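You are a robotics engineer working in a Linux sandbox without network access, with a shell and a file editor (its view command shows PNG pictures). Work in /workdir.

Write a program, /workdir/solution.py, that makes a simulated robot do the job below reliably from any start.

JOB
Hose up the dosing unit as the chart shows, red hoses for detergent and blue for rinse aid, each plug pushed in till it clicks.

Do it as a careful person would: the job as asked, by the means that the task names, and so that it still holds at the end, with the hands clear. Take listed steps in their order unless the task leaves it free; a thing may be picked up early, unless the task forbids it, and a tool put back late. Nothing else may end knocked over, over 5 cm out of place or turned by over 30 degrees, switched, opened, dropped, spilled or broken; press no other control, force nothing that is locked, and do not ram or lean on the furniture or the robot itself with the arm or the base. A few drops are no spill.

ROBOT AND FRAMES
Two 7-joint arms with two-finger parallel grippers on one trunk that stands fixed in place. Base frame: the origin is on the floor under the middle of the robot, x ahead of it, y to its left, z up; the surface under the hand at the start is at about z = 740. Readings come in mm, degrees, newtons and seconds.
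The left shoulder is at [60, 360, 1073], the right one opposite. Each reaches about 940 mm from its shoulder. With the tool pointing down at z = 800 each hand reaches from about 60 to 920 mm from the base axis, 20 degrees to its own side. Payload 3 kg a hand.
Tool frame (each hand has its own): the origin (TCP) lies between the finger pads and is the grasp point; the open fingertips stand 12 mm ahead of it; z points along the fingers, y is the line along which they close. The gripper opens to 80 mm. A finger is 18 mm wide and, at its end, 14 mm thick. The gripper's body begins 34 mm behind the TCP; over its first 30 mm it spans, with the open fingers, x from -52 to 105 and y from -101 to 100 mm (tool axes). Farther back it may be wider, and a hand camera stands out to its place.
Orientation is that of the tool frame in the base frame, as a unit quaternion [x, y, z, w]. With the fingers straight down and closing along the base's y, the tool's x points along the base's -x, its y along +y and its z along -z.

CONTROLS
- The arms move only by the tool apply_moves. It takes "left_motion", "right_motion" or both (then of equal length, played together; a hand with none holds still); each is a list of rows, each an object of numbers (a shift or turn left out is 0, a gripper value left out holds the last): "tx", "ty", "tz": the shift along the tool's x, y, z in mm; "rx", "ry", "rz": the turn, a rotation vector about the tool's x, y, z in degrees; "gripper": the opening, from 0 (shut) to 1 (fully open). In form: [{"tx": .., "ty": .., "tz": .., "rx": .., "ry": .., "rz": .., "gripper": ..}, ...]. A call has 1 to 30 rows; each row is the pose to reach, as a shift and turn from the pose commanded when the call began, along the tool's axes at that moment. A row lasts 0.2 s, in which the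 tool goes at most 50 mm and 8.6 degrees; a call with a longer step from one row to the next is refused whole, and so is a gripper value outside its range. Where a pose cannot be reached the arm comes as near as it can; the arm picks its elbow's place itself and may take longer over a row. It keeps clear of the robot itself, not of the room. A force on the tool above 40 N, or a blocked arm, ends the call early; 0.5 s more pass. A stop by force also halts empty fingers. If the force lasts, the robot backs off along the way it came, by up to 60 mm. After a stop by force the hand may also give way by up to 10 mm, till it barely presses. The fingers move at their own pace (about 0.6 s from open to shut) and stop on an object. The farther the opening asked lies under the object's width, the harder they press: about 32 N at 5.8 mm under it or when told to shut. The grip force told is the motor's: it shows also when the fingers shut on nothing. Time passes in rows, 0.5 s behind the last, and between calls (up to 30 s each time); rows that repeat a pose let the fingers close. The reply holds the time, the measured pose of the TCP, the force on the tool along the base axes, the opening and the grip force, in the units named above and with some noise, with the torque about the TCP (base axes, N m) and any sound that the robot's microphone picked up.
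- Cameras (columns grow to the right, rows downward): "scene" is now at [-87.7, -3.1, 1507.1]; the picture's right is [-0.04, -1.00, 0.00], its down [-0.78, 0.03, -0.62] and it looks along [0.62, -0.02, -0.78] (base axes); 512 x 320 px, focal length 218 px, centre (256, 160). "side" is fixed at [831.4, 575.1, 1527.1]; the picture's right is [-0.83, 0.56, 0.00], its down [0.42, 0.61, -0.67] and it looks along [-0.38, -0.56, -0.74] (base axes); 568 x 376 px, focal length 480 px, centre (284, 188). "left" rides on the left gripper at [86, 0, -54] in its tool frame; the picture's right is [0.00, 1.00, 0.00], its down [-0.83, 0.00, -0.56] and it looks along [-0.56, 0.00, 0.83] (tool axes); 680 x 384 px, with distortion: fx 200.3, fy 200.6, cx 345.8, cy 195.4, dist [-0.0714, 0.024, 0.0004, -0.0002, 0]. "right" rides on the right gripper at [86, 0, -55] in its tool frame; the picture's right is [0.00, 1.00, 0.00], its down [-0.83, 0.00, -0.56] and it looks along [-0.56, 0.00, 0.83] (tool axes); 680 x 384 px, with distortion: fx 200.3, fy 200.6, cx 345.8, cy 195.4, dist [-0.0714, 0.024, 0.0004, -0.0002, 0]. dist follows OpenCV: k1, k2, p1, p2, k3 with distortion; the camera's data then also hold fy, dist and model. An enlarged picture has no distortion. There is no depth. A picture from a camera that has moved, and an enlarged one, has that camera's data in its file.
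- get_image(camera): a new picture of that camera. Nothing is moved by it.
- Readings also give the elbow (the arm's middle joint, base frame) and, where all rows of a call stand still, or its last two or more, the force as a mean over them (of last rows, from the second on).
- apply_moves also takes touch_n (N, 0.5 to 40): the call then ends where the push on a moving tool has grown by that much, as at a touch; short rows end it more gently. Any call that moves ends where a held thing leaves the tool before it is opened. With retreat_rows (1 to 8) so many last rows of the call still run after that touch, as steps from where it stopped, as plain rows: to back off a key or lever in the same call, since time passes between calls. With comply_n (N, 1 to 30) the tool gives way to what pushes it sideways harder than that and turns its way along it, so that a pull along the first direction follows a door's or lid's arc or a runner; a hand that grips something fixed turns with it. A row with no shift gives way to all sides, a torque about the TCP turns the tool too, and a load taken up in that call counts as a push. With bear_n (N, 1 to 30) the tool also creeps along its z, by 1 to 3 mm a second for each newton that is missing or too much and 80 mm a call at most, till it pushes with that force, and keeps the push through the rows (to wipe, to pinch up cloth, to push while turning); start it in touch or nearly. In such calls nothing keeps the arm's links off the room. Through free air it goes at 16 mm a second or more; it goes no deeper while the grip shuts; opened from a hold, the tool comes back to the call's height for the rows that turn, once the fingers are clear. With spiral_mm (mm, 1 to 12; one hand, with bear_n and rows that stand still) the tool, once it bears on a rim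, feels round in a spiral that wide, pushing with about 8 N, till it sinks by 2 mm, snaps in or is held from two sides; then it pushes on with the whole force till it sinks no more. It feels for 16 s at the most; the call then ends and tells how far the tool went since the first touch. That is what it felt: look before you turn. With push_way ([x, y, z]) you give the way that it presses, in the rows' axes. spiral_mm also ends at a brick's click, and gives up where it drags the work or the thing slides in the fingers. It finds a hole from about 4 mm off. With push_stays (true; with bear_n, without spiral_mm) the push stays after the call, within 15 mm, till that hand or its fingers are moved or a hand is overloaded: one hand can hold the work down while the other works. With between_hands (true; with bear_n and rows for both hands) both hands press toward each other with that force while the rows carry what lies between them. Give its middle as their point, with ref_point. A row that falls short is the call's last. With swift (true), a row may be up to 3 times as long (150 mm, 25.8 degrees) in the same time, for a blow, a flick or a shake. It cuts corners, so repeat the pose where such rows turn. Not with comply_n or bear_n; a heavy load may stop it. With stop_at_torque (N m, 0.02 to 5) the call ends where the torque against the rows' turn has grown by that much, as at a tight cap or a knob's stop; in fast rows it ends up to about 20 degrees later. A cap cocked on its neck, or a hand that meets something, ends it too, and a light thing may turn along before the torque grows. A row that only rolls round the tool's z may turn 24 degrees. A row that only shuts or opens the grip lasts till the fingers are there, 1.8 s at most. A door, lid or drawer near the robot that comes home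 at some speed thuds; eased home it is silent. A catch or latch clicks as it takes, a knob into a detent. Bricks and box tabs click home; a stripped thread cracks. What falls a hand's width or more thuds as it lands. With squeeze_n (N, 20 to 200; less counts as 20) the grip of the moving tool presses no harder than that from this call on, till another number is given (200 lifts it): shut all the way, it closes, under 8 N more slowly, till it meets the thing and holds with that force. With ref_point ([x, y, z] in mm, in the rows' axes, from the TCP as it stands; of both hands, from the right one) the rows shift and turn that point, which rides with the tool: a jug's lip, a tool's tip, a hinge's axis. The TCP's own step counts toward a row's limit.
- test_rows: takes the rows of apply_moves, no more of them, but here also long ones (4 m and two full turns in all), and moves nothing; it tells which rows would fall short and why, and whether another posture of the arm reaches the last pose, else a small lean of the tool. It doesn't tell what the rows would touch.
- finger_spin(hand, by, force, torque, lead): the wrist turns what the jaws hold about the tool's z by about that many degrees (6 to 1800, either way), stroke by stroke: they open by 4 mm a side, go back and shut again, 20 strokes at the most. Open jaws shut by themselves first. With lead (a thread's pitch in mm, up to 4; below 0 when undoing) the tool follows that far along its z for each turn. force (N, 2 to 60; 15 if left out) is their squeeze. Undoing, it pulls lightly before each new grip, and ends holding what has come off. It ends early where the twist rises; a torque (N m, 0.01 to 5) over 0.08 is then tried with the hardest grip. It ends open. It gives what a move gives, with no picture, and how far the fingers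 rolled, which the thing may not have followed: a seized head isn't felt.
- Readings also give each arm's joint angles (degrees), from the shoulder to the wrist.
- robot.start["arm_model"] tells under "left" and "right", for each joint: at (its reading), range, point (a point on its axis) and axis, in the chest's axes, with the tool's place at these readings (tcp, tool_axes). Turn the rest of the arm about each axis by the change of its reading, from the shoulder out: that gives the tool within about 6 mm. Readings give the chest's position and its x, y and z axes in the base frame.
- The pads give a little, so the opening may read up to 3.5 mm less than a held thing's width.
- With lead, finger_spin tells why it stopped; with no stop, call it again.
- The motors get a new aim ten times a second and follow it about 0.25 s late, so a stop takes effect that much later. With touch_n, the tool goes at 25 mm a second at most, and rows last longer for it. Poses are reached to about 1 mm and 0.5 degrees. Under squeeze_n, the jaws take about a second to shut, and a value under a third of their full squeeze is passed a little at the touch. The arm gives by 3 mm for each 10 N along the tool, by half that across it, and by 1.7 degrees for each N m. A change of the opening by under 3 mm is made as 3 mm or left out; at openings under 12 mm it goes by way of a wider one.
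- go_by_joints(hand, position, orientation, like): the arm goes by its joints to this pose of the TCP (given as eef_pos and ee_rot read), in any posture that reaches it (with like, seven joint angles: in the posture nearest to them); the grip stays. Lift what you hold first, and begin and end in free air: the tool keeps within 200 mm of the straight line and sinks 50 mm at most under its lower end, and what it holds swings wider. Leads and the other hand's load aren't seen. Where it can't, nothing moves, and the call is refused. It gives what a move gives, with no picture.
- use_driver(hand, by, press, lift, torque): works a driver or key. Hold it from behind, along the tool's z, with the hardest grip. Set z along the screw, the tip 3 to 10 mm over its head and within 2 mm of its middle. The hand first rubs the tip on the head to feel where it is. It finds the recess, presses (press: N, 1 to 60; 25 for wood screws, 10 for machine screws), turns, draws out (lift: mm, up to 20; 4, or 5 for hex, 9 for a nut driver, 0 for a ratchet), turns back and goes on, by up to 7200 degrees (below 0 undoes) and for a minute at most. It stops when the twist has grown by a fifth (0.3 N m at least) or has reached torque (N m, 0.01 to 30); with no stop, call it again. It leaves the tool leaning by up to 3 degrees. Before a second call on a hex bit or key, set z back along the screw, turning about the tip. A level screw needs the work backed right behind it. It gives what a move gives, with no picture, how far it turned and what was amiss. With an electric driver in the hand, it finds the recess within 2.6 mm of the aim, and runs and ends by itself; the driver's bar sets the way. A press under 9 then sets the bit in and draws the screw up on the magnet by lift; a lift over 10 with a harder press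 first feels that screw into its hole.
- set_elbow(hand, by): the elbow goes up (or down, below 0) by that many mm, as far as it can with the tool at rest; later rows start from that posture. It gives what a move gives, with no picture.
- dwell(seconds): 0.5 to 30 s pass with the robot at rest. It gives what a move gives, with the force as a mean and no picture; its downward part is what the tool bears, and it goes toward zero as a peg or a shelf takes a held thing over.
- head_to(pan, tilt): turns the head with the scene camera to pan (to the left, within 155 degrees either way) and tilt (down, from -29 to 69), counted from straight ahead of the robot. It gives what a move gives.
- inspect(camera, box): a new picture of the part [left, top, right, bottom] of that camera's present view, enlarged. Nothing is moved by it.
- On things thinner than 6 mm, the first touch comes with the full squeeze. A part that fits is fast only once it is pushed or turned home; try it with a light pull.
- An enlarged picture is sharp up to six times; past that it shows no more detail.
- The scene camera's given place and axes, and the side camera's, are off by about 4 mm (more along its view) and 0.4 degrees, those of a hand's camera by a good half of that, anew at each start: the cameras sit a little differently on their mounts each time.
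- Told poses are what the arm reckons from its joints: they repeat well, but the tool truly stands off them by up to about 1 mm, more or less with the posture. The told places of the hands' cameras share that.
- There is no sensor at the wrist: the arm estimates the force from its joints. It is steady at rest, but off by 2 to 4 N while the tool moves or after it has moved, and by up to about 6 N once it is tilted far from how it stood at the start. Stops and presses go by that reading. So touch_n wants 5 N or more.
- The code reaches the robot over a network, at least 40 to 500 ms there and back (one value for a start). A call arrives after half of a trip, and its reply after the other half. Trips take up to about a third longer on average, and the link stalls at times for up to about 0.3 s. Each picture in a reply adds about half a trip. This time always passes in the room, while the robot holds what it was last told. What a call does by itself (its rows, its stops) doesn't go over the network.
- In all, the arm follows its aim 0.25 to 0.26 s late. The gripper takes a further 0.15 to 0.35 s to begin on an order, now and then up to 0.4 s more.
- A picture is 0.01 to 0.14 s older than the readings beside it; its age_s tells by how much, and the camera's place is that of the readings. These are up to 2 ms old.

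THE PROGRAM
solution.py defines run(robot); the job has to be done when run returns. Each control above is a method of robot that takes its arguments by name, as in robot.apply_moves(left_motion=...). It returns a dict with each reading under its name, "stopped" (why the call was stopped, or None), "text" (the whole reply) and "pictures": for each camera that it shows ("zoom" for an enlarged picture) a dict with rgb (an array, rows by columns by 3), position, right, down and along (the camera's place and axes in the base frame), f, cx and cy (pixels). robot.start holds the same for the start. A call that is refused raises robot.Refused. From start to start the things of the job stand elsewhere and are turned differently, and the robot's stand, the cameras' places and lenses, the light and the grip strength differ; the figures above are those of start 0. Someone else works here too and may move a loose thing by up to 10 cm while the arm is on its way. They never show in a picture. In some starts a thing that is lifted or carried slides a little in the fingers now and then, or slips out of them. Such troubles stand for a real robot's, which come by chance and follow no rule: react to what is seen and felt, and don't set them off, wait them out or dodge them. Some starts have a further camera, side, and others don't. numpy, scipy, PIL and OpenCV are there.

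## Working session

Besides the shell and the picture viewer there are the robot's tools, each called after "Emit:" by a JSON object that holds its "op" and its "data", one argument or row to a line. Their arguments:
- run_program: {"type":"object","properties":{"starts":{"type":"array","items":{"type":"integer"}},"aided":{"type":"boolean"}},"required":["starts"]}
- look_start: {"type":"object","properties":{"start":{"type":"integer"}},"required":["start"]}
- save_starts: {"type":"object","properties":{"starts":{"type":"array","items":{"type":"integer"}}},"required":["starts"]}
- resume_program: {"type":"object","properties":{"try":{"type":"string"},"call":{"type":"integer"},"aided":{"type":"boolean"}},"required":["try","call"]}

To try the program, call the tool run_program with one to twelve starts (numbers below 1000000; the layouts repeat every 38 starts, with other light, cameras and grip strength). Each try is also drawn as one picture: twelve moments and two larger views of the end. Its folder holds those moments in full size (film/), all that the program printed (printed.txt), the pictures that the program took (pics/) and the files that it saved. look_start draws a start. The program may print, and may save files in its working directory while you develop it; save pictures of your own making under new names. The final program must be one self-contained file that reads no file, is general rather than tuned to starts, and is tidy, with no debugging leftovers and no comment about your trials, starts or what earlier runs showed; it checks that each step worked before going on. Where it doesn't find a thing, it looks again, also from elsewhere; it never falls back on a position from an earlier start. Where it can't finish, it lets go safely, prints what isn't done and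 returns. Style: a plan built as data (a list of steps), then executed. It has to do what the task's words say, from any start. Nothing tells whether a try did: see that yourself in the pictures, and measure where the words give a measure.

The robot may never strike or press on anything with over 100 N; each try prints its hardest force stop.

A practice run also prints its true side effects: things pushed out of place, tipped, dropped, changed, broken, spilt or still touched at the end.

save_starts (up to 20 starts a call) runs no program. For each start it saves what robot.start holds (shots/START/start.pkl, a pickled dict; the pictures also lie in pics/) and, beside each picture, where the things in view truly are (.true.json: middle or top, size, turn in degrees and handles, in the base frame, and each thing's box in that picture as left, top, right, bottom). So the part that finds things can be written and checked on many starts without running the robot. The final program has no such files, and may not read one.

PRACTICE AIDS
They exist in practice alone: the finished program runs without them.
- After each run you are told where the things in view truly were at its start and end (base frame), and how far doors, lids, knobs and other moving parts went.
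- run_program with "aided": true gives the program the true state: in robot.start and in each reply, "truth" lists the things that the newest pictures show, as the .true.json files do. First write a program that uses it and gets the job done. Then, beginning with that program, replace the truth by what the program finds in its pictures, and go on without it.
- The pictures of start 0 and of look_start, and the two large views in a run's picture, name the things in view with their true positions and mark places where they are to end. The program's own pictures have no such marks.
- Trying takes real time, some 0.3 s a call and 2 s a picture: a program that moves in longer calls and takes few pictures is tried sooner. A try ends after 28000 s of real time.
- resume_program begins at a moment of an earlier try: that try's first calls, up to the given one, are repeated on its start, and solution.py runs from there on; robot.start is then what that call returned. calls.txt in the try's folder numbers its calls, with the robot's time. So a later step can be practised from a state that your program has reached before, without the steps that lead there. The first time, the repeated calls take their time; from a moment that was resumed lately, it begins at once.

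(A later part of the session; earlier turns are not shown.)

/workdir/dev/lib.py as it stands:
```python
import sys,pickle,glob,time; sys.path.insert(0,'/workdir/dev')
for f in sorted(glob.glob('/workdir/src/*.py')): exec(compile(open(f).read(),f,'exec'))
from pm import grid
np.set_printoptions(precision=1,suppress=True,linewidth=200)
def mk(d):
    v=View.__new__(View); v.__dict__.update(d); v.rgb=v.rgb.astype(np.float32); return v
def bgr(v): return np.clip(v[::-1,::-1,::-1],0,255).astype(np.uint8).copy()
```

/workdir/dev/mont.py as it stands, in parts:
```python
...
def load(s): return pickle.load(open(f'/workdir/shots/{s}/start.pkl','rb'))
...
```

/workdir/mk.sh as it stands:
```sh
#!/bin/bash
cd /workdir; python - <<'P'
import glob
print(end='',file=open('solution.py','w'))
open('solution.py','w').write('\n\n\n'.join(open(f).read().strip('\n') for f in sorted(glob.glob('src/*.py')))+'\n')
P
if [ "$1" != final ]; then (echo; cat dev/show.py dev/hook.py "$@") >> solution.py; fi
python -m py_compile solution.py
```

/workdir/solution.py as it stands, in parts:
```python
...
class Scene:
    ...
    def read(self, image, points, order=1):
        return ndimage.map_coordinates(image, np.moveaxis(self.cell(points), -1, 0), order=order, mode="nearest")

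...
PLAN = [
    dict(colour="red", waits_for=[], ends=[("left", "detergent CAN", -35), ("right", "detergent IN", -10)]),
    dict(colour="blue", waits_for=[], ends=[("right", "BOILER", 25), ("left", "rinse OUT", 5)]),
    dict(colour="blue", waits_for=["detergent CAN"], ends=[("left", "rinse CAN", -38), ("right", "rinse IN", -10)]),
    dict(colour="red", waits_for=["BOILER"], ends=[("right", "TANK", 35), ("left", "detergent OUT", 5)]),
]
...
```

```bash
cd /workdir && cat src/45_grasp.py src/46_grip.py src/47_table.py
```

```text
# The mounting grasp: the fingers lean along the plug, so that the hand stays in front of the unit when the nose
# points down. The TCP lies behind the plug's middle and above its axis.
SLANT, BEHIND, ABOVE = 43, 10, 8
PLUG_WIDTH, HOSE_WIDTH = 17, 6


@functools.cache
def box_points(low, high, spacing):
    points = np.stack(np.meshgrid(*[np.linspace(a, b, math.ceil((b - a) / spacing) + 1) for a, b in zip(low, high)]), -1).reshape(-1, 3)
    return points[((points == low) | (points == high)).any(1)]


@functools.cache
def hand_points(opening):
    """Points on the fingers, knuckles, palm, camera and wrist, in tool axes."""
    half = opening / 2
    return np.vstack([box_points((-9, -half - 14, -10), (9, half + 14, 12), 2), box_points((-11, -half - 35, -37), (11, half + 35, -22), 6)]
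                     + [box_points(*box, 9) for box in (((-20, -95, -46), (20, 95, -37)), ((-25, -101, -104), (25, 101, -46)),
                                                        ((-52, -14, -82), (-28, 14, -41)), ((72, -14, -82), (108, 14, -45)),
                                                        ((-55, -55, -210), (55, 55, -104)))])


class Touchdown:
    """A pose of a hand on the table, at a hose or plug of some colour and width that lies at `target`.

    The fingers are `looking` wide for the close look and `opening` wide to come down; they may stop `leeway` too high.
    """

    def fits(self, scene, relief):
        """Whether the hand can come down without touching anything else."""
        points = hand_points(self.opening) @ self.rot.T + self.place
        return (points[:, 2] > scene.read(relief, points, order=0)).all()


class Grasp(Touchdown):
    """A way to take a plug or a hose; `tip` points to the hose's end, and its plug lies `beyond` the target."""

    leeway, looking = 2, 80

    def __init__(self, colour, target, tip, width, slant=0, roll=0, facing=1, behind=0, rise=0, beyond=0):
        self.colour, self.width, self.beyond, self.style = colour, width, beyond, (slant, roll, facing, behind, rise, beyond)
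        self.target, self.tip, self.opening, self.facing = target, tip, width + 12, facing
        self.rot = turn(tip, roll) @ grip_frame(facing * tip, Z, facing * slant)
        lowest = 12 * self.rot[2, 2] - 9 * abs(self.rot[2, 0]) - (self.opening / 2 + 14) * abs(self.rot[2, 1])
        height = TABLE + rise + (1.5 if width == PLUG_WIDTH else 0.7) - lowest
        self.place = target - behind * tip + (height - target[2]) * (turn(tip, roll) @ Z) / math.cos(math.radians(roll))

    def moved(self, target, tip):
        return Grasp(self.colour, vec(target[0], target[1], self.target[2]), tip, self.width, *self.style)


class Rake(Touchdown):
    """A way to set the shut fingers down behind a hose that lies too close to the unit to be taken."""

    width, opening, leeway, looking = HOSE_WIDTH, 0, 6, 0

    def __init__(self, colour, target, tip, lean, yaw):
        self.colour, self.target, self.tip, self.style = colour, target, tip, (lean, yaw)
        self.rot = turn(Z, yaw) @ turn(Y, -lean) @ DOWN
        self.place = vec(target[0] + 4 + 14 * abs(self.rot[0, 1]), target[1], TABLE + 1) - self.rot @ vec(9, 0, 12)

    def moved(self, target, tip):
        return Rake(self.colour, np.minimum(target, self.target + (2, np.inf, 0)), tip, *self.style)


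def mounting_grasp(plug):
    return Grasp(plug.colour, plug.centre, plug.tip, PLUG_WIDTH, SLANT, behind=BEHIND)


def carrying_grasps(plug, line):
    """The ways to take a hose at or near one of its plugs, as (cost, grasp), the surest first."""
    ways = []
    for slant, roll, facing, rise in itertools.product((0, 20, -20, 40), (0, 12, -12), (1, -1), (0, 6)):
        grasp = Grasp(plug.colour, plug.centre, plug.tip, PLUG_WIDTH, slant, roll, facing, rise=rise)
        if grasp.place[2] < PLUG_Z + 15:
            ways.append((abs(slant) / 400 + abs(roll) / 80 + (facing < 0) / 3 + rise / 30, grasp))
    for i, slant, facing in itertools.product(range(6, min(len(line) - 2, 33)), (0, 20, -20), (1, -1)):
        grasp = Grasp(plug.colour, line[i], unit(line[i - 2] - line[i + 2]), HOSE_WIDTH, slant, 0, facing, beyond=STRIDE * i)
        ways.append((0.5 + max(0, i - 8) + i / 50 + abs(slant) / 400 + (facing < 0) / 3, grasp))
    return sorted(ways, key=lambda way: way[0])
# A plug's outline from the side, as (towards the nose + 1j * up): its collar's end, and its body's rear and front.
FILLET = 2.75 * np.exp(1j * np.radians(np.arange(0, 91, 10)))
COLLAR_RIM = np.array([-23.2 + 4.35j, -23.2 + 3j])
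BODY_REAR = -10.4 + 5.75j + 1j * FILLET
BODY_FRONT = np.append(11.7 + 5.75j + FILLET, 14.45 + 3.9j)
GRIP_BOX = [265, 195, 425, 335]
USUAL_GRIP = vec(SLANT, BEHIND, ABOVE)


def measure_grip(view, place, colour):
    """How the fingers truly hold a plug, as (slant, behind, above); None if it is not seen between them.

    The edges of hose, collar and body lie at different depths, so their places in the picture tell the plug's pitch.
    """
    tip, across, up = grip_frame(X, Z, SLANT) @ view.tool.T
    middle, run = place + BEHIND * tip - ABOVE * up, np.arange(-40, 36, 0.1)
    strip = middle + 8.5 * up + run[:, None] * tip + np.linspace(-1.5, 1.5, 13)[:, None, None] * across
    rgb = view.sample(strip)[0].mean(0)
    coloured = ndimage.median_filter(excess(rgb, colour) / (rgb.max(1) + 8), 15) > 0.22
    changes = np.flatnonzero(np.diff(coloured)[10:-10]) + 10
    front = np.searchsorted(run[changes], 0)
    if not coloured[400] or not 2 <= front < len(changes):
        return None
    edges = []
    for i in changes[front - 2:front + 1]:
        pale = rgb[i - 10:i + 11].min(1)
        before, after = pale[:3].mean(), pale[-3:].mean()
        edges.append(run[i - 10] - 0.05 + 0.1 * np.clip((after - pale) / (after - before + 1e-6), 0, 1).sum())
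    eye = complex((view.place - middle) @ tip, (view.place - middle) @ up)

    def misfit(grip):
        def seen(outline):
            rays = (outline + complex(grip[1], -grip[2])) * np.exp(1j * math.radians(SLANT - grip[0])) + complex(-BEHIND, ABOVE) - eye
            return eye.real + rays.real * (8.5 - eye.imag) / rays.imag
        errors = vec(seen(COLLAR_RIM).min(), seen(BODY_REAR).min(), seen(BODY_FRONT).max()) - edges
        return np.append(errors / 0.1, (grip - USUAL_GRIP) / vec(30, 5, 2))

    return least_squares(misfit, USUAL_GRIP).x
SPAN = HOSE_LENGTH + 45
# Where each hand may lay its end of a hose that it lets down from hanging, to the left of the pump.
LANE_ENDS = {"left": (340, 360, 320), "right": (-290, -260, -320, -350)}

Crossing = collections.namedtuple("Crossing", "top under point sure")
Move = collections.namedtuple("Move", "cost hose hand grasp end pivot")


def crowding(plug, hoses):
    """How much these hoses are in the way of the fingers at a plug, from 0 to 1."""
    offset = np.vstack([hose.whole for hose in hoses] + [plug.centre + 99 * X]) - plug.centre
    distance = np.hypot(np.maximum(abs(offset @ plug.tip + BEHIND) - 17, 0), offset @ plug.across).min()
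    return np.clip((42 - distance) / 12, 0, 1) + max(0, 70 - distance) / 400


def encloses(outline, point):
    return cv2.pointPolygonTest(outline[:, :2].astype(np.float32), point[:2].tolist(), False) > 0


def burdens(hose, crossings):
    """How many crossings may hold a hose down; what seems to lie on top may not, unless that is sure."""
    return sum(under is hose or (top is hose and not sure) for top, under, _, sure in crossings)


def is_straight(hose):
    """Whether a hose lies stretched across the table, so that there is room for a hand at each end."""
    if len(hose.plugs) < 2:
        return False
    left, right = sorted(hose.plugs, key=lambda plug: -plug.centre[1])
    return left.centre[1] - right.centre[1] > 480 and min(left.tip[1], -right.tip[1]) > 0.75


class Table:
    """The loose hoses and how they cross, and the moves that would bring one of them closer to being mounted."""

    def __init__(self, scene, hoses, crossings, arms, wanted, tried):
        self.scene, self.hoses, self.crossings, self.arms = scene, hoses, crossings, arms
        self.wanted, self.tried = wanted, tried
        self.at, self.roomy = scene.dosing.at, {}

    def tries(self, point):
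        """How often a hand has gone for this place since the last hose was taken up for mounting."""
        return sum(np.linalg.norm(point - earlier) < 20 for earlier in self.tried)

    def stretch(self, hand, grasp):
        """How far the wrist stays from the shoulder at a grasp and just above it; the arm cannot fold much."""
        return np.linalg.norm(self.arms[hand].wrist(grasp.place + 25 * Z, grasp.rot))

    def has_room(self, plug):
        """Whether the unit and the arm allow the mounting grasp on a plug."""
        if plug not in self.roomy:
            grasp = mounting_grasp(plug)
            self.roomy[plug] = (self.stretch("left" if plug.tip[1] > 0 else "right", grasp) > 280 and self.tries(plug.centre) < 2
                                and grasp.fits(self.scene, self.scene.fixed))
        return self.roomy[plug]

    def is_ready(self, hose):
        return (is_straight(hose) and not burdens(hose, self.crossings)
                and all(self.has_room(plug) and mounting_grasp(plug).fits(self.scene, self.scene.relief(self.hoses, plug)) for plug in hose.plugs))

    def disorder(self, hoses, crossings):
        """What stands between these hoses and their mounting; the best hose of a wanted colour counts most."""
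        faults = []
        for hose in hoses:
            others = [other for other in hoses if other is not hose]
            faults.append(2 * burdens(hose, crossings) + 3 * (2 - len(hose.plugs)) + (not is_straight(hose))
                          + sum(crowding(plug, others) + (not self.has_room(plug)) for plug in hose.plugs))
        return min([fault for fault, hose in zip(faults, hoses) if hose.colour in self.wanted], default=0) + 0.3 * sum(faults)

    def outcome(self, hose, plug, line, spot, pivot, far=None):
        """The disorder once a hose runs straight from `spot` to line[pivot], or with no pivot to `far`."""
        anchor = far if pivot is None else line[pivot]
        way = unit((spot - anchor) * (1, 1, 0))
        angle = math.degrees(math.atan2(way[1], way[0]))
        plugs = [Plug(hose.colour, spot[0], spot[1], angle)]
        plugs += [Plug(hose.colour, far[0], far[1], angle + 180)] if pivot is None else [p for p in hose.plugs if p is not plug]
        laid = Hose(plugs, anchor[None] if pivot is None else line[pivot:])
        crossings, lifted = [], []
        for top, under, point, sure in self.crossings:
            if top is hose and (pivot is None or np.linalg.norm(line - point, axis=1).argmin() <= pivot):
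                lifted.append(under)
            else:
                crossings.append(Crossing(laid if top is hose else top, laid if under is hose else under, point, sure))
        others, nose, nearness = [other for other in self.hoses if other is not hose], spot + NOSE_END * way, 0
        for other in others:
            points = cuts(anchor, nose, other.whole)
            if pivot is not None and not points:
                # Each crossing that is lifted off takes a change of sides: over the other hose, or round its end.
                swept = np.vstack([plug.centre + NOSE_END * plug.tip, line[:pivot + 1], nose])
                changes = len(cuts(swept[0], nose, other.whole)) + sum(encloses(swept, end) for end in other.whole[[0, -1]])
                points = [anchor] * ((changes + lifted.count(other)) % 2)
            crossings += [Crossing(laid, other, point, other.colour != hose.colour) for point in points]
            along, across = (other.whole - anchor) @ way, (other.whole - anchor) @ np.cross(Z, way)
            nearness += ((along > 0) & (along < (nose - anchor) @ way) & (abs(across) < 18)).sum() / 100
        return self.disorder(others + [laid], crossings) + nearness

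    def shifts(self, hose, plug, line):
        """Places to which an end can be swung, as (disorder, spot, pivot); it lifts as far as nothing lies on it."""
        free = min([len(line) - 6] + [np.linalg.norm(line - point, axis=1).argmin() for _, under, point, _ in self.crossings if under is hose]) - 3
        for pivot in {min(free, most) for most in (60, 40, 25) if free >= 10}:
            length = STRIDE * pivot
            for x in range(-275, -124, 15):
                ahead = self.at(x, 0, 0)[0] - line[pivot, 0]
                if abs(ahead) < 0.65 * length:
                    spot = line[pivot] + vec(ahead, math.copysign(math.sqrt(length ** 2 - ahead ** 2), line[0, 1] - line[pivot, 1]), 0)
                    if np.linalg.norm(spot - line[0]) > 20 and -430 < (spot - self.at(0, 0, 0))[1] < 400:
                        yield self.outcome(hose, plug, line, spot, pivot) + max(0, -240 - x) / 150, spot, line[pivot]

    def lanes(self, hand, hose):
        """Lanes along which a hand can let a hanging hose down, as (disorder, spot, far end)."""
        for y, near, far in itertools.product(LANE_ENDS[hand], range(-250, -169, 20), (-200, -185, -215)):
            spot, tail = self.at(near, y, HOSE_Z), self.at(far, y - SIDE[hand] * SPAN, HOSE_Z)
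            bias = abs(near + 195) / 400 + abs(far + 200) / 150 + abs(y - LANE_ENDS[hand][0]) / 1000
            yield self.outcome(hose, None, None, spot, None, tail) + bias, spot, tail

    def placing(self, hand, grasp, spot, anchor, relief):
        """The grasp as it is once its end of the hose lies at `spot`; None where the hand cannot put it so."""
        way = unit((spot - anchor) * (1, 1, 0))
        end = grasp.moved(spot - grasp.beyond * way, way)
        return end if end.fits(self.scene, np.where(relief < TABLE + 7, TABLE, relief)) and self.stretch(hand, end) > 310 else None

    def rakes(self, hose, relief):
        """The ways to draw a hose away from the unit, as (cost, hand, rake); only the farther arm can fold enough for it."""
        line = hose.line
        for i, lean, yaw in itertools.product(range(4, len(line) - 4, 2), (15, 25, 29), (0, 15, -15)):
            rake = Rake(hose.colour, line[i], unit(line[i - 2] - line[i + 2]), lean, yaw)
            behind, left, _ = rake.target - self.at(0, 0, 0)
            if abs(rake.tip[1]) > 0.8 and behind > -130 and abs(left) < 300 and rake.fits(self.scene, relief):
                cost = abs(min(i, len(line) - i) - 7) / 50 + (lean + abs(yaw)) / 250 + (left > 0) / 5 + max(0, abs(left) - 265) / 100
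                yield cost, "right" if left > 0 else "left", rake

    def moves(self):
        """For each end that can be taken its best swing and its best lane, and the ways to rake each hose."""
        now = self.disorder(self.hoses, self.crossings)
        for hose in self.hoses:
            relief, covered = self.scene.relief(self.hoses, hose), any(crossing.under is hose for crossing in self.crossings)
            for plug, line in hose.ends():
                hand = "left" if 1.5 * line[0, 1] - 0.5 * line[len(line) // 2, 1] > self.at(0, 0, 0)[1] else "right"
                grasps = list(itertools.islice((way for way in carrying_grasps(plug, line)
                                                if self.stretch(hand, way[1]) > 305 and way[1].fits(self.scene, relief)), 6))
                for hanging in (False, True)[:bool(grasps) * (1 if covered else 2)]:
                    places = sorted(self.lanes(hand, hose) if hanging else self.shifts(hose, plug, line), key=lambda place: place[0])[:25]
                    risk = hanging * (0.5 + 5 * burdens(hose, self.crossings))
                    choices = [(value + cost + risk + 0.7 * (value > now - 0.25), grasp, spot, anchor)
                               for value, spot, anchor in places for cost, grasp in grasps
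                               if np.linalg.norm(anchor - grasp.target) > 60 and (grasp.facing > 0 or not hanging)]
                    for cost, grasp, spot, anchor in sorted(choices, key=lambda choice: choice[0]):
                        if end := self.placing(hand, grasp, spot, anchor, relief):
                            yield Move(cost, hose, hand, grasp, end, None if hanging else anchor)
                            break
            for cost, hand, rake in self.rakes(hose, relief):
                yield Move(now + 0.3 + cost, hose, hand, rake, None, None)
```

```bash
cd /workdir && cat src/20_see.py src/30_unit.py src/40_hose.py
```

```text
class View:
    """An enlarged picture from a hand camera, white-balanced, with that camera's pose."""

    def __init__(self, picture, hand, tool):
        self.hand, self.tool = hand, tool
        self.told = np.array(picture["position"], float), np.array([picture[k] for k in ("right", "down", "along")])
        self.place, self.axes = self.told
        self.focal, self.centre = picture["f"], vec(picture["cx"], picture["cy"])
        self.rgb = picture["rgb"].astype(np.float32)
        grey = self.rgb[::3, ::3].reshape(-1, 3)
        top = grey.max(1)
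        grey = grey[(np.ptp(grey, axis=1) < 0.3 * top) & (top > 40) & (top < 240)]
        if len(grey) > 200:
            self.rgb /= np.median(grey / grey.mean(1, keepdims=True), axis=0)

    def correct(self, mount):
        """Applies the camera's mounting error: a shift (mm) and a turn (degrees) in tool axes."""
        self.place = self.told[0] + self.tool @ mount[:3]
        self.axes = self.told[1] @ Rotation.from_rotvec(self.tool @ mount[3:], degrees=True).as_matrix().T
        return self

    def pixel(self, points):
        local = (points - self.place) @ self.axes.T
        return local[..., :2] / np.maximum(local[..., 2:], 1) * self.focal + self.centre

    def ground(self, pixel, z):
        """The point at height z that a pixel shows."""
        ray = np.append((pixel - self.centre) / self.focal, 1) @ self.axes
        return self.place + ray * (z - self.place[2]) / ray[2]

    def sample(self, grid):
        """The colours seen at a grid of points, and which of the points are in the picture."""
        uv = self.pixel(grid).astype(np.float32)
        inside = ((uv >= 0) & (uv <= vec(*self.rgb.shape[1::-1]) - 1)).all(-1)
        return cv2.remap(self.rgb, uv, None, cv2.INTER_LINEAR, borderMode=cv2.BORDER_REPLICATE), inside


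def excess(rgb, colour):
    """By how much red, or blue, outweighs the other colours in each pixel."""
    r, g, b = np.moveaxis(rgb, -1, 0)
    return r - np.maximum(g, b) if colour == "red" else b - np.maximum(r, (r + g) / 2)


def tint(rgb, colour):
    """How surely each pixel is red, or blue, from 0 to 1."""
    return np.clip((excess(rgb, colour) / (rgb.max(-1) + 20) - 0.15) / 0.25, 0, 1)


def level_grid(low, high, z, step):
    x, y = np.meshgrid(np.arange(low[0], high[0], step), np.arange(low[1], high[1], step), indexing="ij")
    return np.stack([x, y, np.full_like(x, z)], -1)


# The dosing unit's parts. Each has the height of its sockets, their places along its row (to the left), and
# its solid boxes as (x from, x to, y from, y to, top) about the middle of that row.
PARTS = {
    "pump": dict(z=825, sockets={"detergent IN": 90, "detergent OUT": 34, "rinse IN": -34, "rinse OUT": -90},
                 boxes=[(-48, 45, -122, 122, 825), (-57, -40, 33, 93, 815), (-57, -40, -93, -33, 815)]),
    "cans": dict(z=862.5, sockets={"rinse CAN": 40, "detergent CAN": -40},
                 boxes=[(-34, 33, -78, 78, 845), (-24, 12, -58, 58, 863), (-41, 43, -87, 87, 760)]),
    "block": dict(z=785, sockets={"BOILER": 48, "TANK": -48},
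                  boxes=[(-40, 27, -74, 74, 785), (-10, 10, -10, 10, 811), (-6, 6, -6, 6, 823)]),
}
# About the pump's middle: the table's front edge, and the parts tray, the strip with the chart and the side wall.
EDGE, WALL = -300, -580
SURROUNDINGS = [(-275, 100, 422, 700, 825), (85, 200, -350, 450, 1070), (-500, 200, WALL - 100, WALL, 1500)]


def ring_mean(image, inner, outer, step):
    reach = int(outer / step) + 2
    radius = np.hypot(*np.mgrid[-reach:reach + 1, -reach:reach + 1]) * step
    kernel = np.clip(np.minimum(radius - inner, outer - radius) / step + 0.5, 0, 1).astype(np.float32)
    return cv2.filter2D(image, -1, kernel / kernel.sum(), borderType=cv2.BORDER_REPLICATE)


def socket_response(rgb, part, name, step):
    """How much each point of a top view looks like the middle of that empty socket; 1 at best."""
    light = rgb.max(-1)
    if part == "block":
        ring = ring_mean(light, 7.5, 13, step)
        return (2 * ring - ring_mean(light, -1, 7.5, step) - ring_mean(light, 13, 17, step)) / (ring + 20)
    colour = tint(rgb, "red" if name.startswith("detergent") else "blue")
    if part == "cans":
        ring = ring_mean(light, 5, 9, step)
        return 1.5 * ring_mean(colour, 5, 9, step) * (ring - ring_mean(light, -1, 5, step)) / (ring + 20)
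    return ring_mean(colour, 7.5, 12.5, step) - ring_mean(colour, -1, 7.5, step) / 2 - ring_mean(colour, 12.5, 17, step) / 2


class Unit:
    """Where the parts of the dosing unit stand (the middle of each socket row, its turn), and which sockets are plugged."""

    def __init__(self, poses):
        self.poses, self.plugged = poses, set()

    def socket(self, name):
        part = next(p for p in PARTS if name in PARTS[p]["sockets"])
        middle, angle = self.poses[part]
        return middle + PARTS[part]["sockets"][name] * heading(angle + 90)

    def at(self, x, y, z):
        """The point at height z that lies x behind and y to the left of the pump's middle."""
        middle, angle = self.poses["pump"]
        return vec(middle[0], middle[1], z) + x * heading(angle) + y * heading(angle + 90)

    def looks_empty(self, name, views):
        """Whether the pictures show a socket's mouth with no plug's body over it."""
        middle = self.socket(name)
        seen = [view.sample(level_grid(middle - 2.5, middle + 2.6, middle[2], 1)) for view in views]
        return max((np.maximum(tint(rgb, "red"), tint(rgb, "blue")).mean() for rgb, inside in seen if inside.all()), default=1) < 0.6

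    def solids(self):
        """The corners of every box that the hands must keep off, the four upper ones first."""
        for part, (middle, angle) in self.poses.items():
            plugs = [(-12, 12, y - 12, y + 12, middle[2] + 90) for name, y in PARTS[part]["sockets"].items() if name in self.plugged]
            for x0, x1, y0, y1, top in PARTS[part]["boxes"] + plugs + (SURROUNDINGS if part == "pump" else []):
                yield np.array([vec(middle[0], middle[1], z) + x * heading(angle) + y * heading(angle + 90)
                                for z in (top, TABLE) for x, y in ((x0, y0), (x0, y1), (x1, y1), (x1, y0))])


def find_unit(views):
    """A first place for each part, from the pattern of its sockets; None if a part is not seen."""
    step, poses = 1.5, {}
    low, high, angles = vec(350, -600), vec(850, 600), np.arange(-12, 12.1, 1.5)
    for part, shape in PARTS.items():
        grid = level_grid(low, high, shape["z"], step)
        seen = [view.sample(grid) for view in views]
        maps = {name: np.max([socket_response(rgb, part, name, step) * inside for rgb, inside in seen], 0)
                for name in shape["sockets"]}
        best = (0.3, None, None)
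        for angle in angles:
            score = np.mean([ndimage.shift(ndimage.maximum_filter(maps[name], 3), -along * heading(angle + 90)[:2] / step, order=0)
                             for name, along in shape["sockets"].items()], 0)
            if score.max() > best[0]:
                best = (score.max(), grid.reshape(-1, 3)[score.argmax()], angle)
        if best[1] is None:
            return None
        poses[part] = best[1:]
        if part == "pump":
            low, high, angles = best[1] - vec(70, 500, 0), best[1] + vec(70, 500, 0), [best[2]]
    return Unit(poses)


def spot_socket(view, part, name, near):
    """The pixel at which a view shows an empty socket close to the given point, or None."""
    step = 0.4
    grid = level_grid(near - 28, near + 28, near[2], step)
    rgb, inside = view.sample(grid)
    if not inside[25:-25, 25:-25].all():
        return None
    response = socket_response(rgb, part, name, step)[42:-42, 42:-42]
    if response.max() < 0.5:
        return None
    peak = np.maximum(response - 0.93 * response.max(), 0)
    return view.pixel((grid[42:-42, 42:-42] * peak[..., None]).sum((0, 1)) / peak.sum())


def calibrate(views, unit_guess):
    """Fits the parts' places and both cameras' mounting errors to all sightings of the sockets."""
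    sightings = [(view, part, name, pixel) for view in views for part in PARTS for name in PARTS[part]["sockets"]
                 if (pixel := spot_socket(view, part, name, unit_guess.socket(name))) is not None]
    if any(sum(s[1] == part for s in sightings) < 2 for part in PARTS):
        return None

    def unpack(x):
        moves = x[12:].reshape(-1, 4)
        poses = {part: (unit_guess.poses[part][0] + move[:3], unit_guess.poses["pump"][1] + move[3])
                 for part, move in zip(PARTS, moves)}
        return Unit(poses), dict(zip(HANDS, x[:12].reshape(2, 6))), moves

    def misfit(x):
        fitted, mounts, moves = unpack(x)
        for view in views:
            view.correct(mounts[view.hand])
        errors = [(view.ground(pixel, fitted.socket(name)[2]) - fitted.socket(name))[:2] / 0.4
                  for view, _, name, pixel in sightings]
        priors = [mount / vec(2, 2, 2, 0.25, 0.25, 0.25) for mount in mounts.values()]
        return np.concatenate(errors + priors + [moves[:, 2] / 0.7, moves[:, 3] - moves[0, 3]])

    fit = least_squares(misfit, np.zeros(12 + 4 * len(PARTS)), loss="soft_l1", f_scale=2)
    return unpack(fit.x)[:2]


COLOURS = ("red", "blue")
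HOSE_LENGTH = 480
PLUG_Z, HOSE_Z = TABLE + 8.5, TABLE + 3
COLLAR_END, NOSE_END = 24, 26
STRIDE = 8


class Plug:
    """A plug that lies on the table: the middle of its body, and the way its nose points."""

    def __init__(self, colour, x, y, angle):
        self.colour, self.centre, self.angle = colour, vec(x, y, PLUG_Z), angle
        self.tip, self.across = heading(angle), heading(angle + 90)

    def outline(self, points, eye):
        """Signed distance of points from the body's outline as it is seen from `eye`."""
        ray = (self.centre - eye) / (self.centre[2] - eye[2])
        offset = points - self.centre
        offset = (offset - offset[..., 2:] * ray)[..., :2]
        edges = np.array([21 * self.tip[:2], 12 * self.across[:2], 12 * ray[:2] + 1e-6])
        normals = edges[:, ::-1] * (1, -1) / np.linalg.norm(edges, axis=1, keepdims=True)
        return (np.abs(offset @ normals.T) - np.abs(normals @ edges.T).sum(1) / 2).max(-1) - 2.5


class Hose:
    """A traced hose: its plugs that were found, and its line from the first of them, in even strides."""

    def __init__(self, plugs, path):
        self.colour, self.plugs = plugs[0].colour, plugs
        points = np.vstack([plugs[0].centre, path] + [plug.centre for plug in plugs[1:]])
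        self.line = resample(points * (1, 1, 0) + (0, 0, HOSE_Z), STRIDE)
        noses = [(plug.centre + NOSE_END * plug.tip) * (1, 1, 0) + (0, 0, HOSE_Z) for plug in plugs]
        self.whole = np.vstack([noses[0], self.line] + noses[1:])

    def distance(self, points):
        """How far points are from the hose, as seen from above."""
        return cKDTree(resample(self.whole, 1)[:, :2]).query(points[..., :2])[0]

    def ends(self):
        return zip(self.plugs, (self.line, self.line[::-1]))


class Scene:
    """A top view of the table made from hand-camera pictures, with the plugs that lie on it."""

    def __init__(self, views, dosing, low, high, step):
        self.views, self.dosing, self.step = views, dosing, step
        self.grid = level_grid(low, high, TABLE + 4, step)
        self.rgb = np.zeros(self.grid.shape, np.float32)
        nearest = np.full(self.grid.shape[:2], np.inf)
        for view in views:
            rgb, inside = view.sample(self.grid)
            distance = np.where(inside & ~self.hidden_from(view), np.linalg.norm(self.grid - view.place, axis=2), np.inf)
            self.rgb[distance < nearest] = rgb[distance < nearest]
            nearest = np.minimum(nearest, distance)
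        self.unseen = np.isinf(nearest)
        self.fixed = np.full(self.unseen.shape, TABLE, np.float32)
        for corners in sorted(dosing.solids(), key=lambda corners: corners[0, 2]):
            self.fill(self.fixed, corners, corners[0, 2] + 4)
        self.fixed = ndimage.maximum_filter(self.fixed, 2 * round(4 / step) + 1)
        self.tints = {colour: tint(self.rgb, colour) for colour in COLOURS}
        self.plugs = [plug for colour in COLOURS for plug in self.find_plugs(colour)]

    def cell(self, points):
        return (points[..., :2] - self.grid[0, 0, :2]) / self.step

    def read(self, image, points, order=1):
        return ndimage.map_coordinates(image, np.moveaxis(self.cell(points), -1, 0), order=order, mode="nearest")

    def fill(self, image, points, value):
        outline = cv2.convexHull(np.round(self.cell(points)[:, ::-1]).astype(np.int32))
        return cv2.fillConvexPoly(image, outline, value)

    def hidden_from(self, view):
        mask = np.zeros(self.grid.shape[:2], np.uint8)
        for corners in self.dosing.solids():
            rays = corners - view.place
            depth = np.maximum(-rays[:, 2:], 20)
            self.fill(mask, view.place + rays * (view.place[2] - TABLE - 4) / depth, 1)
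        return ndimage.binary_dilation(mask, iterations=round(1.5 / self.step))

    def nearest_view(self, point):
        return min(self.views, key=lambda view: np.linalg.norm(view.place - point))

    def find_plugs(self, colour):
        mask = ndimage.binary_closing(self.tints[colour] > 0.5)
        depth = ndimage.gaussian_filter(ndimage.distance_transform_edt(mask) * self.step, 2 / self.step)
        peaks = (depth == ndimage.maximum_filter(depth, round(12 / self.step))) & (depth > 5)
        plugs = []
        for score, plug in sorted((self.fit_plug(colour, p) for p in self.grid[peaks][:40]), key=lambda f: -f[0]):
            if score > 0.62 and all(np.linalg.norm(plug.centre - other.centre) > 14 for other in plugs):
                plugs.append(plug)
        return plugs

    def fit_plug(self, colour, near):
        """The plug that best explains the coloured patch at a point, and how well, from 0 to 1."""
        view = self.nearest_view(near)
        grid = level_grid(near - 44, near + 44, PLUG_Z, max(0.7, self.step * 0.7))
        rgb = view.sample(grid)[0]
        shade, light = tint(rgb, colour), rgb.min(-1)

        def patch(plug, image, along, across):
            points = plug.centre + np.reshape(along, (-1, 1, 1)) * plug.tip + np.reshape(across, (-1, 1)) * plug.across
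            return ndimage.map_coordinates(image, np.moveaxis((points - grid[0, 0])[..., :2], -1, 0) / (grid[1, 0, 0] - grid[0, 0, 0]), order=1)

        def likeness(plug):
            body = patch(plug, shade, [-10, -5, 0, 5, 10], [-6, 0, 6]).mean()
            collar = 1 - patch(plug, shade, [-21, -19], [-2, 2]).mean()
            white = np.clip(patch(plug, light, [-21, -19], [-2, 2]).mean() / (patch(plug, light, [-5, 5], [-5, 5]).mean() + 15) - 1, 0, 1)
            hose = patch(plug, shade, [-29, -33, -37], [-3, 0, 3]).max(1).mean()
            nose = 1 - patch(plug, shade, [19, 22, 25], [0]).mean()
            return body * (0.35 * collar + 0.2 * white + 0.3 * hose + 0.15 * nose)

        def misfit(x):
            return np.clip(0.5 - Plug(colour, *x).outline(grid[window], view.place) / 3, 0, 1) - shade[window]

        start = view.ground(view.pixel(near), PLUG_Z)
        window = np.linalg.norm(grid - start, axis=2) < 24
        angle = max(range(0, 360, 10), key=lambda a: likeness(Plug(colour, start[0], start[1], a)))
        fit = least_squares(misfit, [start[0], start[1], angle], x_scale=[1, 1, 5], max_nfev=15)
        plug = Plug(colour, *fit.x)
        return likeness(plug), plug

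    def evidence(self, colour, traced):
        """How much each point speaks for a further hose of a colour; it may run hidden under another, or out of sight."""
        covered = np.maximum(sum(self.tints.values()) - self.tints[colour], self.unseen)
        evidence = np.maximum(np.minimum(ndimage.gaussian_filter(self.tints[colour], 2 / self.step), 0.9), 0.25 * covered)
        for hose in traced:
            taken = self.tints[colour] > 0
            taken[taken] = hose.distance(self.grid[taken]) < 3.5
            evidence[taken] = 0.7
        return evidence

    def trace(self, plug, evidence):
        """Follows the hose from a plug by beam search: the possible paths, and their scores, step by step."""
        paths = (plug.centre - COLLAR_END * plug.tip)[None, None] * (1, 1, 0) + (0, 0, HOSE_Z)
        angles, scores, stages = np.radians([plug.angle + 180]), np.zeros(1), []
        bends = np.radians(np.arange(-21, 22, 7))
        for _ in range(round((HOSE_LENGTH + 30) / STRIDE)):
            parent = np.repeat(np.arange(len(paths)), len(bends))
            angles = (angles[:, None] + bends).ravel()
            stride = STRIDE * np.column_stack([np.cos(angles), np.sin(angles), 0 * angles])
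            ends = paths[parent, -1] + stride
            scores = (scores[:, None] - 4.5 * bends ** 2).ravel() + (self.read(evidence, ends) + self.read(evidence, ends - stride / 2)) / 2
            order = np.argsort(-scores)
            cells = np.column_stack([ends[:, :2] / 3, angles / 0.2]).round().astype(np.int64) @ (10 ** 8, 10 ** 4, 1)
            keep = order[np.sort(np.unique(cells[order], return_index=True)[1])[:500]]
            paths = np.concatenate([paths[parent[keep]], ends[keep, None]], 1)
            angles, scores = angles[keep], scores[keep]
            stages.append((paths, scores))
        return stages

    def pair_up(self, plugs, traced=()):
        """The hoses that best explain plugs of one colour, after their merit; a plug with no mate gives a hose with one plug."""
        evidence = self.evidence(plugs[0].colour, traced) if plugs else None
        traces, singles = {plug: self.trace(plug, evidence) for plug in plugs}, []
        for plug, stages in traces.items():
            path = stages[-5][0][0]
            seen = np.cumsum(self.read(self.tints[plug.colour], path) - 0.5)
            if all(hose.distance(plug.centre) > 10 for hose in traced):
                singles.append(Hose([plug], path[:max(2, seen.argmax() + 1)]))
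        choices = [(0, singles)]
        for one, other in itertools.combinations(plugs, 2):
            merit, hose = max(link(one, other, traces[one]), link(other, one, traces[other]), key=lambda found: found[0])
            if merit > 0.45:
                further, hoses = self.pair_up([plug for plug in plugs if plug not in hose.plugs], (*traced, hose))
                choices.append((merit + further, [hose] + hoses))
        return max(choices, key=lambda choice: choice[0])

    def centred(self, hose):
        """The hose with its line drawn onto the middle of its colour, so that two lines meet where two hoses look like one."""
        line = hose.line
        for _ in range(2):
            offsets = np.linspace(-4, 4, 9)[:, None, None] * np.cross(Z, np.gradient(line, axis=0)) / STRIDE
            weights = self.read(self.tints[hose.colour], line + offsets)[..., None] + 0.05
            line = line + (offsets * weights).sum(0) / weights.sum(0)
        return Hose(hose.plugs, line[3:len(line) - 3 * (len(hose.plugs) - 1)])

    def find_hoses(self):
        by_colour = [[plug for plug in self.plugs if plug.colour == colour] for colour in COLOURS]
        return [self.centred(hose) for plugs in by_colour for hose in self.pair_up(plugs)[1]]

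    def dimming(self, hose, point):
        """How much of its colour a hose loses about a point, as it does where it passes under another."""
        line = resample(hose.whole, 1)
        across = np.cross(Z, np.gradient(line, axis=0))
        strength = ndimage.gaussian_filter(excess(self.rgb, hose.colour), 0.5 / self.step)
        strength = np.max([self.read(strength, line + k * across) for k in (-1.5, 0, 1.5)], 0)
        distance = np.linalg.norm((line - point)[:, :2], axis=1)
        bare = np.any([abs(np.linalg.norm((line - plug.centre)[:, :2], axis=1) - 19) < 9 for plug in hose.plugs], 0)
        loss = np.where(bare, 0.35 * bare[distance.argmin()], 1 - strength / max(np.median(strength[~bare & (distance < 40)]), 1))
        return loss[distance < 14].max()

    def relief(self, hoses, without):
        """The height of the hoses and plugs on the table, leaving out a plug or a whole hose."""
        lying = np.maximum(*self.tints.values()) > 0.5
        gone = without.plugs if isinstance(without, Hose) else [without]
        for plug in gone:
            lying[lying] = plug.outline(self.grid[lying], self.nearest_view(plug.centre).place) > 1.5 + self.step
        if isinstance(without, Hose):
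            lying[lying] = without.distance(self.grid[lying]) > 5.5
        heights = np.where(ndimage.binary_opening(lying), TABLE + 6, TABLE).astype(np.float32)
        others = [np.round(self.cell(hose.line)[:, ::-1]).astype(np.int32) for hose in hoses if gone[0] not in hose.plugs]
        cv2.polylines(heights, others, False, TABLE + 6, round(4.5 / self.step))
        for plug in self.plugs:
            if plug not in gone:
                for half_length, half_width, top in ((NOSE_END, 5, 14), (13, 9, 17)):
                    corners = [plug.centre + a * half_length * plug.tip + b * half_width * plug.across for a in (1, -1) for b in (1, -1)]
                    self.fill(heights, np.array(corners), TABLE + top)
        return np.maximum(heights, self.fixed)


def link(plug, mate, stages):
    """The best of the paths traced from a plug that ends at its mate after a hose's length, as (merit, hose)."""
    found = []
    for paths, scores in stages[-8:]:
        miss = np.linalg.norm((paths[:, -1] - mate.centre + COLLAR_END * mate.tip)[:, :2], axis=1)
        along = (paths[:, -1] - paths[:, -2]) @ mate.tip / STRIDE
        steps = paths.shape[1] - 1
        merit = scores / steps - np.maximum(miss - 4, 0) / 40 - (1 - along) / 2 - abs(STRIDE * steps - HOSE_LENGTH) / 200
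        found.append((merit.max(), paths[merit.argmax()]))
    merit, path = max(found, key=lambda one: one[0])
    return merit, Hose([plug, mate], path)


def meetings(one, other):
    """The points at which two hoses cross or lie on each other, each with the length that they share."""
    line = resample(one.whole, 1)
    distance = other.distance(line)
    stretches, count = ndimage.label(distance < 2.5)
    shared = [np.flatnonzero(stretches == label + 1) for label in range(count)]
    return [(line[indices[distance[indices].argmin()]], len(indices)) for indices in shared]


def cuts(start, end, path):
    """The points of a path just before it crosses the straight piece between two points."""
    way = unit((end - start) * (1, 1, 0))
    along, across = (path - start) @ way, (path - start) @ np.cross(Z, way)
    return [path[i] for i in np.flatnonzero(across[1:] * across[:-1] < 0)
            if 0 < along[i] + (along[i + 1] - along[i]) * across[i] / (across[i] - across[i + 1]) < (end - start) @ way]


def resample(path, spacing):
    run = np.append(0, np.cumsum(np.linalg.norm(np.diff(path, axis=0), axis=1)))
    return np.column_stack([np.interp(np.arange(0, run[-1] + 1e-6, spacing), run, axis) for axis in path.T])
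```

```bash
cd /workdir && python - <<'P'
s=open('src/10_arm.py').read()
if not s.startswith('"""'):
    s='''"""Hoses up the dosing unit: red hoses for detergent, blue ones for rinse aid, each plug pushed in till it clicks.

The hand cameras find the unit and trace the loose hoses on the table. A hose that lies crossed, curled or hemmed in
is first laid out straight. Both hands then take it by its plugs and push them into the sockets that PLAN names.
"""
'''+s
open('src/10_arm.py','w').write(s)
P
./mk.sh final; head -8 solution.py; ls shots | wc -l; ls shots/0 shots/0/pics 2>/dev/null; ls dev view; ls runs | tail -12
```

```text
"""Hoses up the dosing unit: red hoses for detergent, blue ones for rinse aid, each plug pushed in till it clicks.

The hand cameras find the unit and trace the loose hoses on the table. A hose that lies crossed, curled or hemmed in
is first laid out straight. Both hands then take it by its plugs and push them into the sockets that PLAN names.
"""
import collections
import contextlib
import functools
38
shots/0:
pics
start.pkl

shots/0/pics:
000_left.json
000_left.png
000_left.true.json
000_right.json
000_right.png
000_right.true.json
000_scene.json
000_scene.png
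000_scene.true.json
000_side.json
000_side.png
000_side.true.json
dev:
60_job_old.txt
base.py
bn.sh
c1.py
c2.py
ch.py
ch2.py
e1.py
e2.py
edges.pkl
el.py
ev.sh
geo.py
h1.py
h2.py
h3.py
h4.py
h5.py
hook.py
hs.py
k1.py
k2.py
k3.py
k4.py
k5.py
k6.py
k7.py
kin.py
lib.py
m2.py
mj.py
mont.py
new.pkl
old.pkl
ortho.py
p1.py
pm.py
r1.py
r2.py
scan.py
show.py
stats.py
sub.py
t1.py
t2.py
t3.py
tr.py
v1.py
v10.py
v2.py
v3.py
v4.py
v5.py
v6.py
v7.pkl
v7.py
v8.py
v9.py
x1.py
x2.py
x3.py
x4.py
z1.py
z2.py
z3.py

view:
a.png
b.png
l0.png
r0.png
sc0.png
sc1.png
sc2.png
025_start258
025_start296
026_start115
026_start116
026_start117
026_start119
026_start120
026_start121
026_start122
026_start123
026_start228
026_start334
```

View /workdir/start0/pics/000_scene.png

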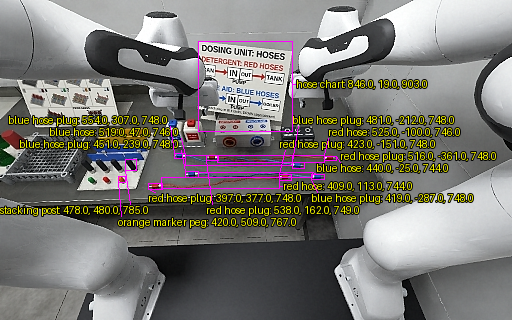

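```bash
cd /workdir && cat dev/ch.py dev/ch2.py; python - <<'P'
import json
print(json.dumps(json.load(open('shots/0/pics/000_scene.true.json')))[:1500])
P
```

```text
exec(open('dev/lib.py').read()); import json
ims=[]
for n in range(38):
    st=pickle.load(open(f'shots/{n}/start.pkl','rb')); best=None
    for f in glob.glob(f'shots/{n}/pics/*.true.json')+glob.glob(f'shots/{n}/*.true.json'):
        cam=f.split('_')[-1].split('.')[0]; J=json.load(open(f)); J=J if isinstance(J,list) else J.get('things',J)
        for t in J:
            if t.get('name')=='hose chart':
                l,tp,r,b=[v for k,v in t.items() if 'box' in k][0]; a=(r-l)*(b-tp)*(0.5 if cam in HANDS and (tp<=1) else 1)
                if best is None or a>best[0]: best=(a,cam,l,tp,r,b)
    if best is None: print(n,'none'); continue
    _,cam,l,tp,r,b=best; im=st['pictures'][cam]['rgb'][max(0,int(tp)-2):int(b)+2,max(0,int(l)-2):int(r)+2,::-1]
    im=cv2.resize(im,(230,170),interpolation=cv2.INTER_CUBIC); cv2.putText(im,f'{n} {cam}',(2,12),0,.45,(0,255,255),1); ims.append(im)
cv2.imwrite('view/a.png',grid(ims,8))
exec(open('dev/lib.py').read())
ims=[]; seen=set()
for d in sorted(glob.glob('runs/0[12][0-9]_start*'))[::-1]:
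    n=int(d.split('start')[1])%38; fs=sorted(glob.glob(d+'/s01.pkl'))
    if n in seen or not fs: continue
    try: vs,po,pl=pickle.load(open(fs[0],'rb'))
    except Exception: continue
    seen.add(n); vs=[mk(v) for v in vs]; u=Unit(po); row=[]
    for part,w,v in (('pump',125,0),('block',78,1)):
        m=po[part][0]; g=level_grid(m-vec(52,w,0),m+vec(30,w,0),m[2],0.66); rgb,ins=vs[v].sample(g)
        if part=='pump': r2,i2=vs[1].sample(g); rgb=np.where(((g[...,1]<m[1])&i2|~ins)[...,None],r2,rgb)
        row.append(bgr(rgb)[:120])
    im=np.hstack(row).copy(); cv2.putText(im,str(n),(2,12),0,.5,(0,255,255),1); ims.append((n,cv2.resize(im,(470,92),interpolation=cv2.INTER_AREA)))
print(sorted(seen)); cv2.imwrite('view/a.png',grid([i for _,i in sorted(ims,key=lambda t:t[0])],4))
{"time_s": 0.0, "things": [{"name": "red hose", "centre": [409.0, 113.0, 744.0], "corners": [[399.0, 353.0, 748.0], [421.0, -127.0, 748.0], [421.0, -127.0, 748.0], [399.0, 353.0, 748.0]], "top_z": 749.0, "box": [161, 177, 279, 188]}, {"name": "red hose plug", "centre": [397.0, 377.0, 748.0], "size": [17.0, 17.0, 51.0], "yaw": -74.0, "tilt": 90, "foot_top_z": [740.0, 757.0], "box": [148, 183, 162, 189]}, {"name": "red hose plug", "centre": [423.0, -151.0, 748.0], "size": [17.0, 17.0, 51.0], "yaw": -95.0, "tilt": 90, "foot_top_z": [740.0, 757.0], "box": [279, 174, 291, 180]}, {"name": "blue hose", "centre": [440.0, -25.0, 744.0], "corners": [[420.0, -264.0, 748.0], [420.0, -264.0, 748.0], [452.0, 216.0, 748.0], [452.0, 216.0, 748.0]], "top_z": 749.0, "box": [198, 172, 312, 177]}, {"name": "blue hose plug", "centre": [451.0, 239.0, 748.0], "size": [17.0, 17.0, 51.0], "yaw": 14.0, "tilt": 90, "foot_top_z": [740.0, 757.0], "box": [185, 171, 198, 177]}, {"name": "blue hose plug", "centre": [419.0, -287.0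, 748.0], "size": [17.0, 17.0, 51.0], "yaw": 49.0, "tilt": 90, "foot_top_z": [740.0, 757.0], "box": [311, 174, 324, 179]}, {"name": "red hose", "centre": [525.0, -100.0, 746.0], "corners": [[536.0, 138.0, 750.0], [518.0, -338.0, 748.0], [518.0, -338.0, 748.0], [536.0, 138.0, 750.0]], "top_z": 752.0, "box": [217, 155, 324, 162]}, {"name": "red hose plug", "centre": [538.0, 162.0, 749.0], "size": [17.0, 17.0, 51.0], "yaw": 83.0, "tilt": 87, "foot_top_z": [739.0, 759.0], "box": [206, 1
```

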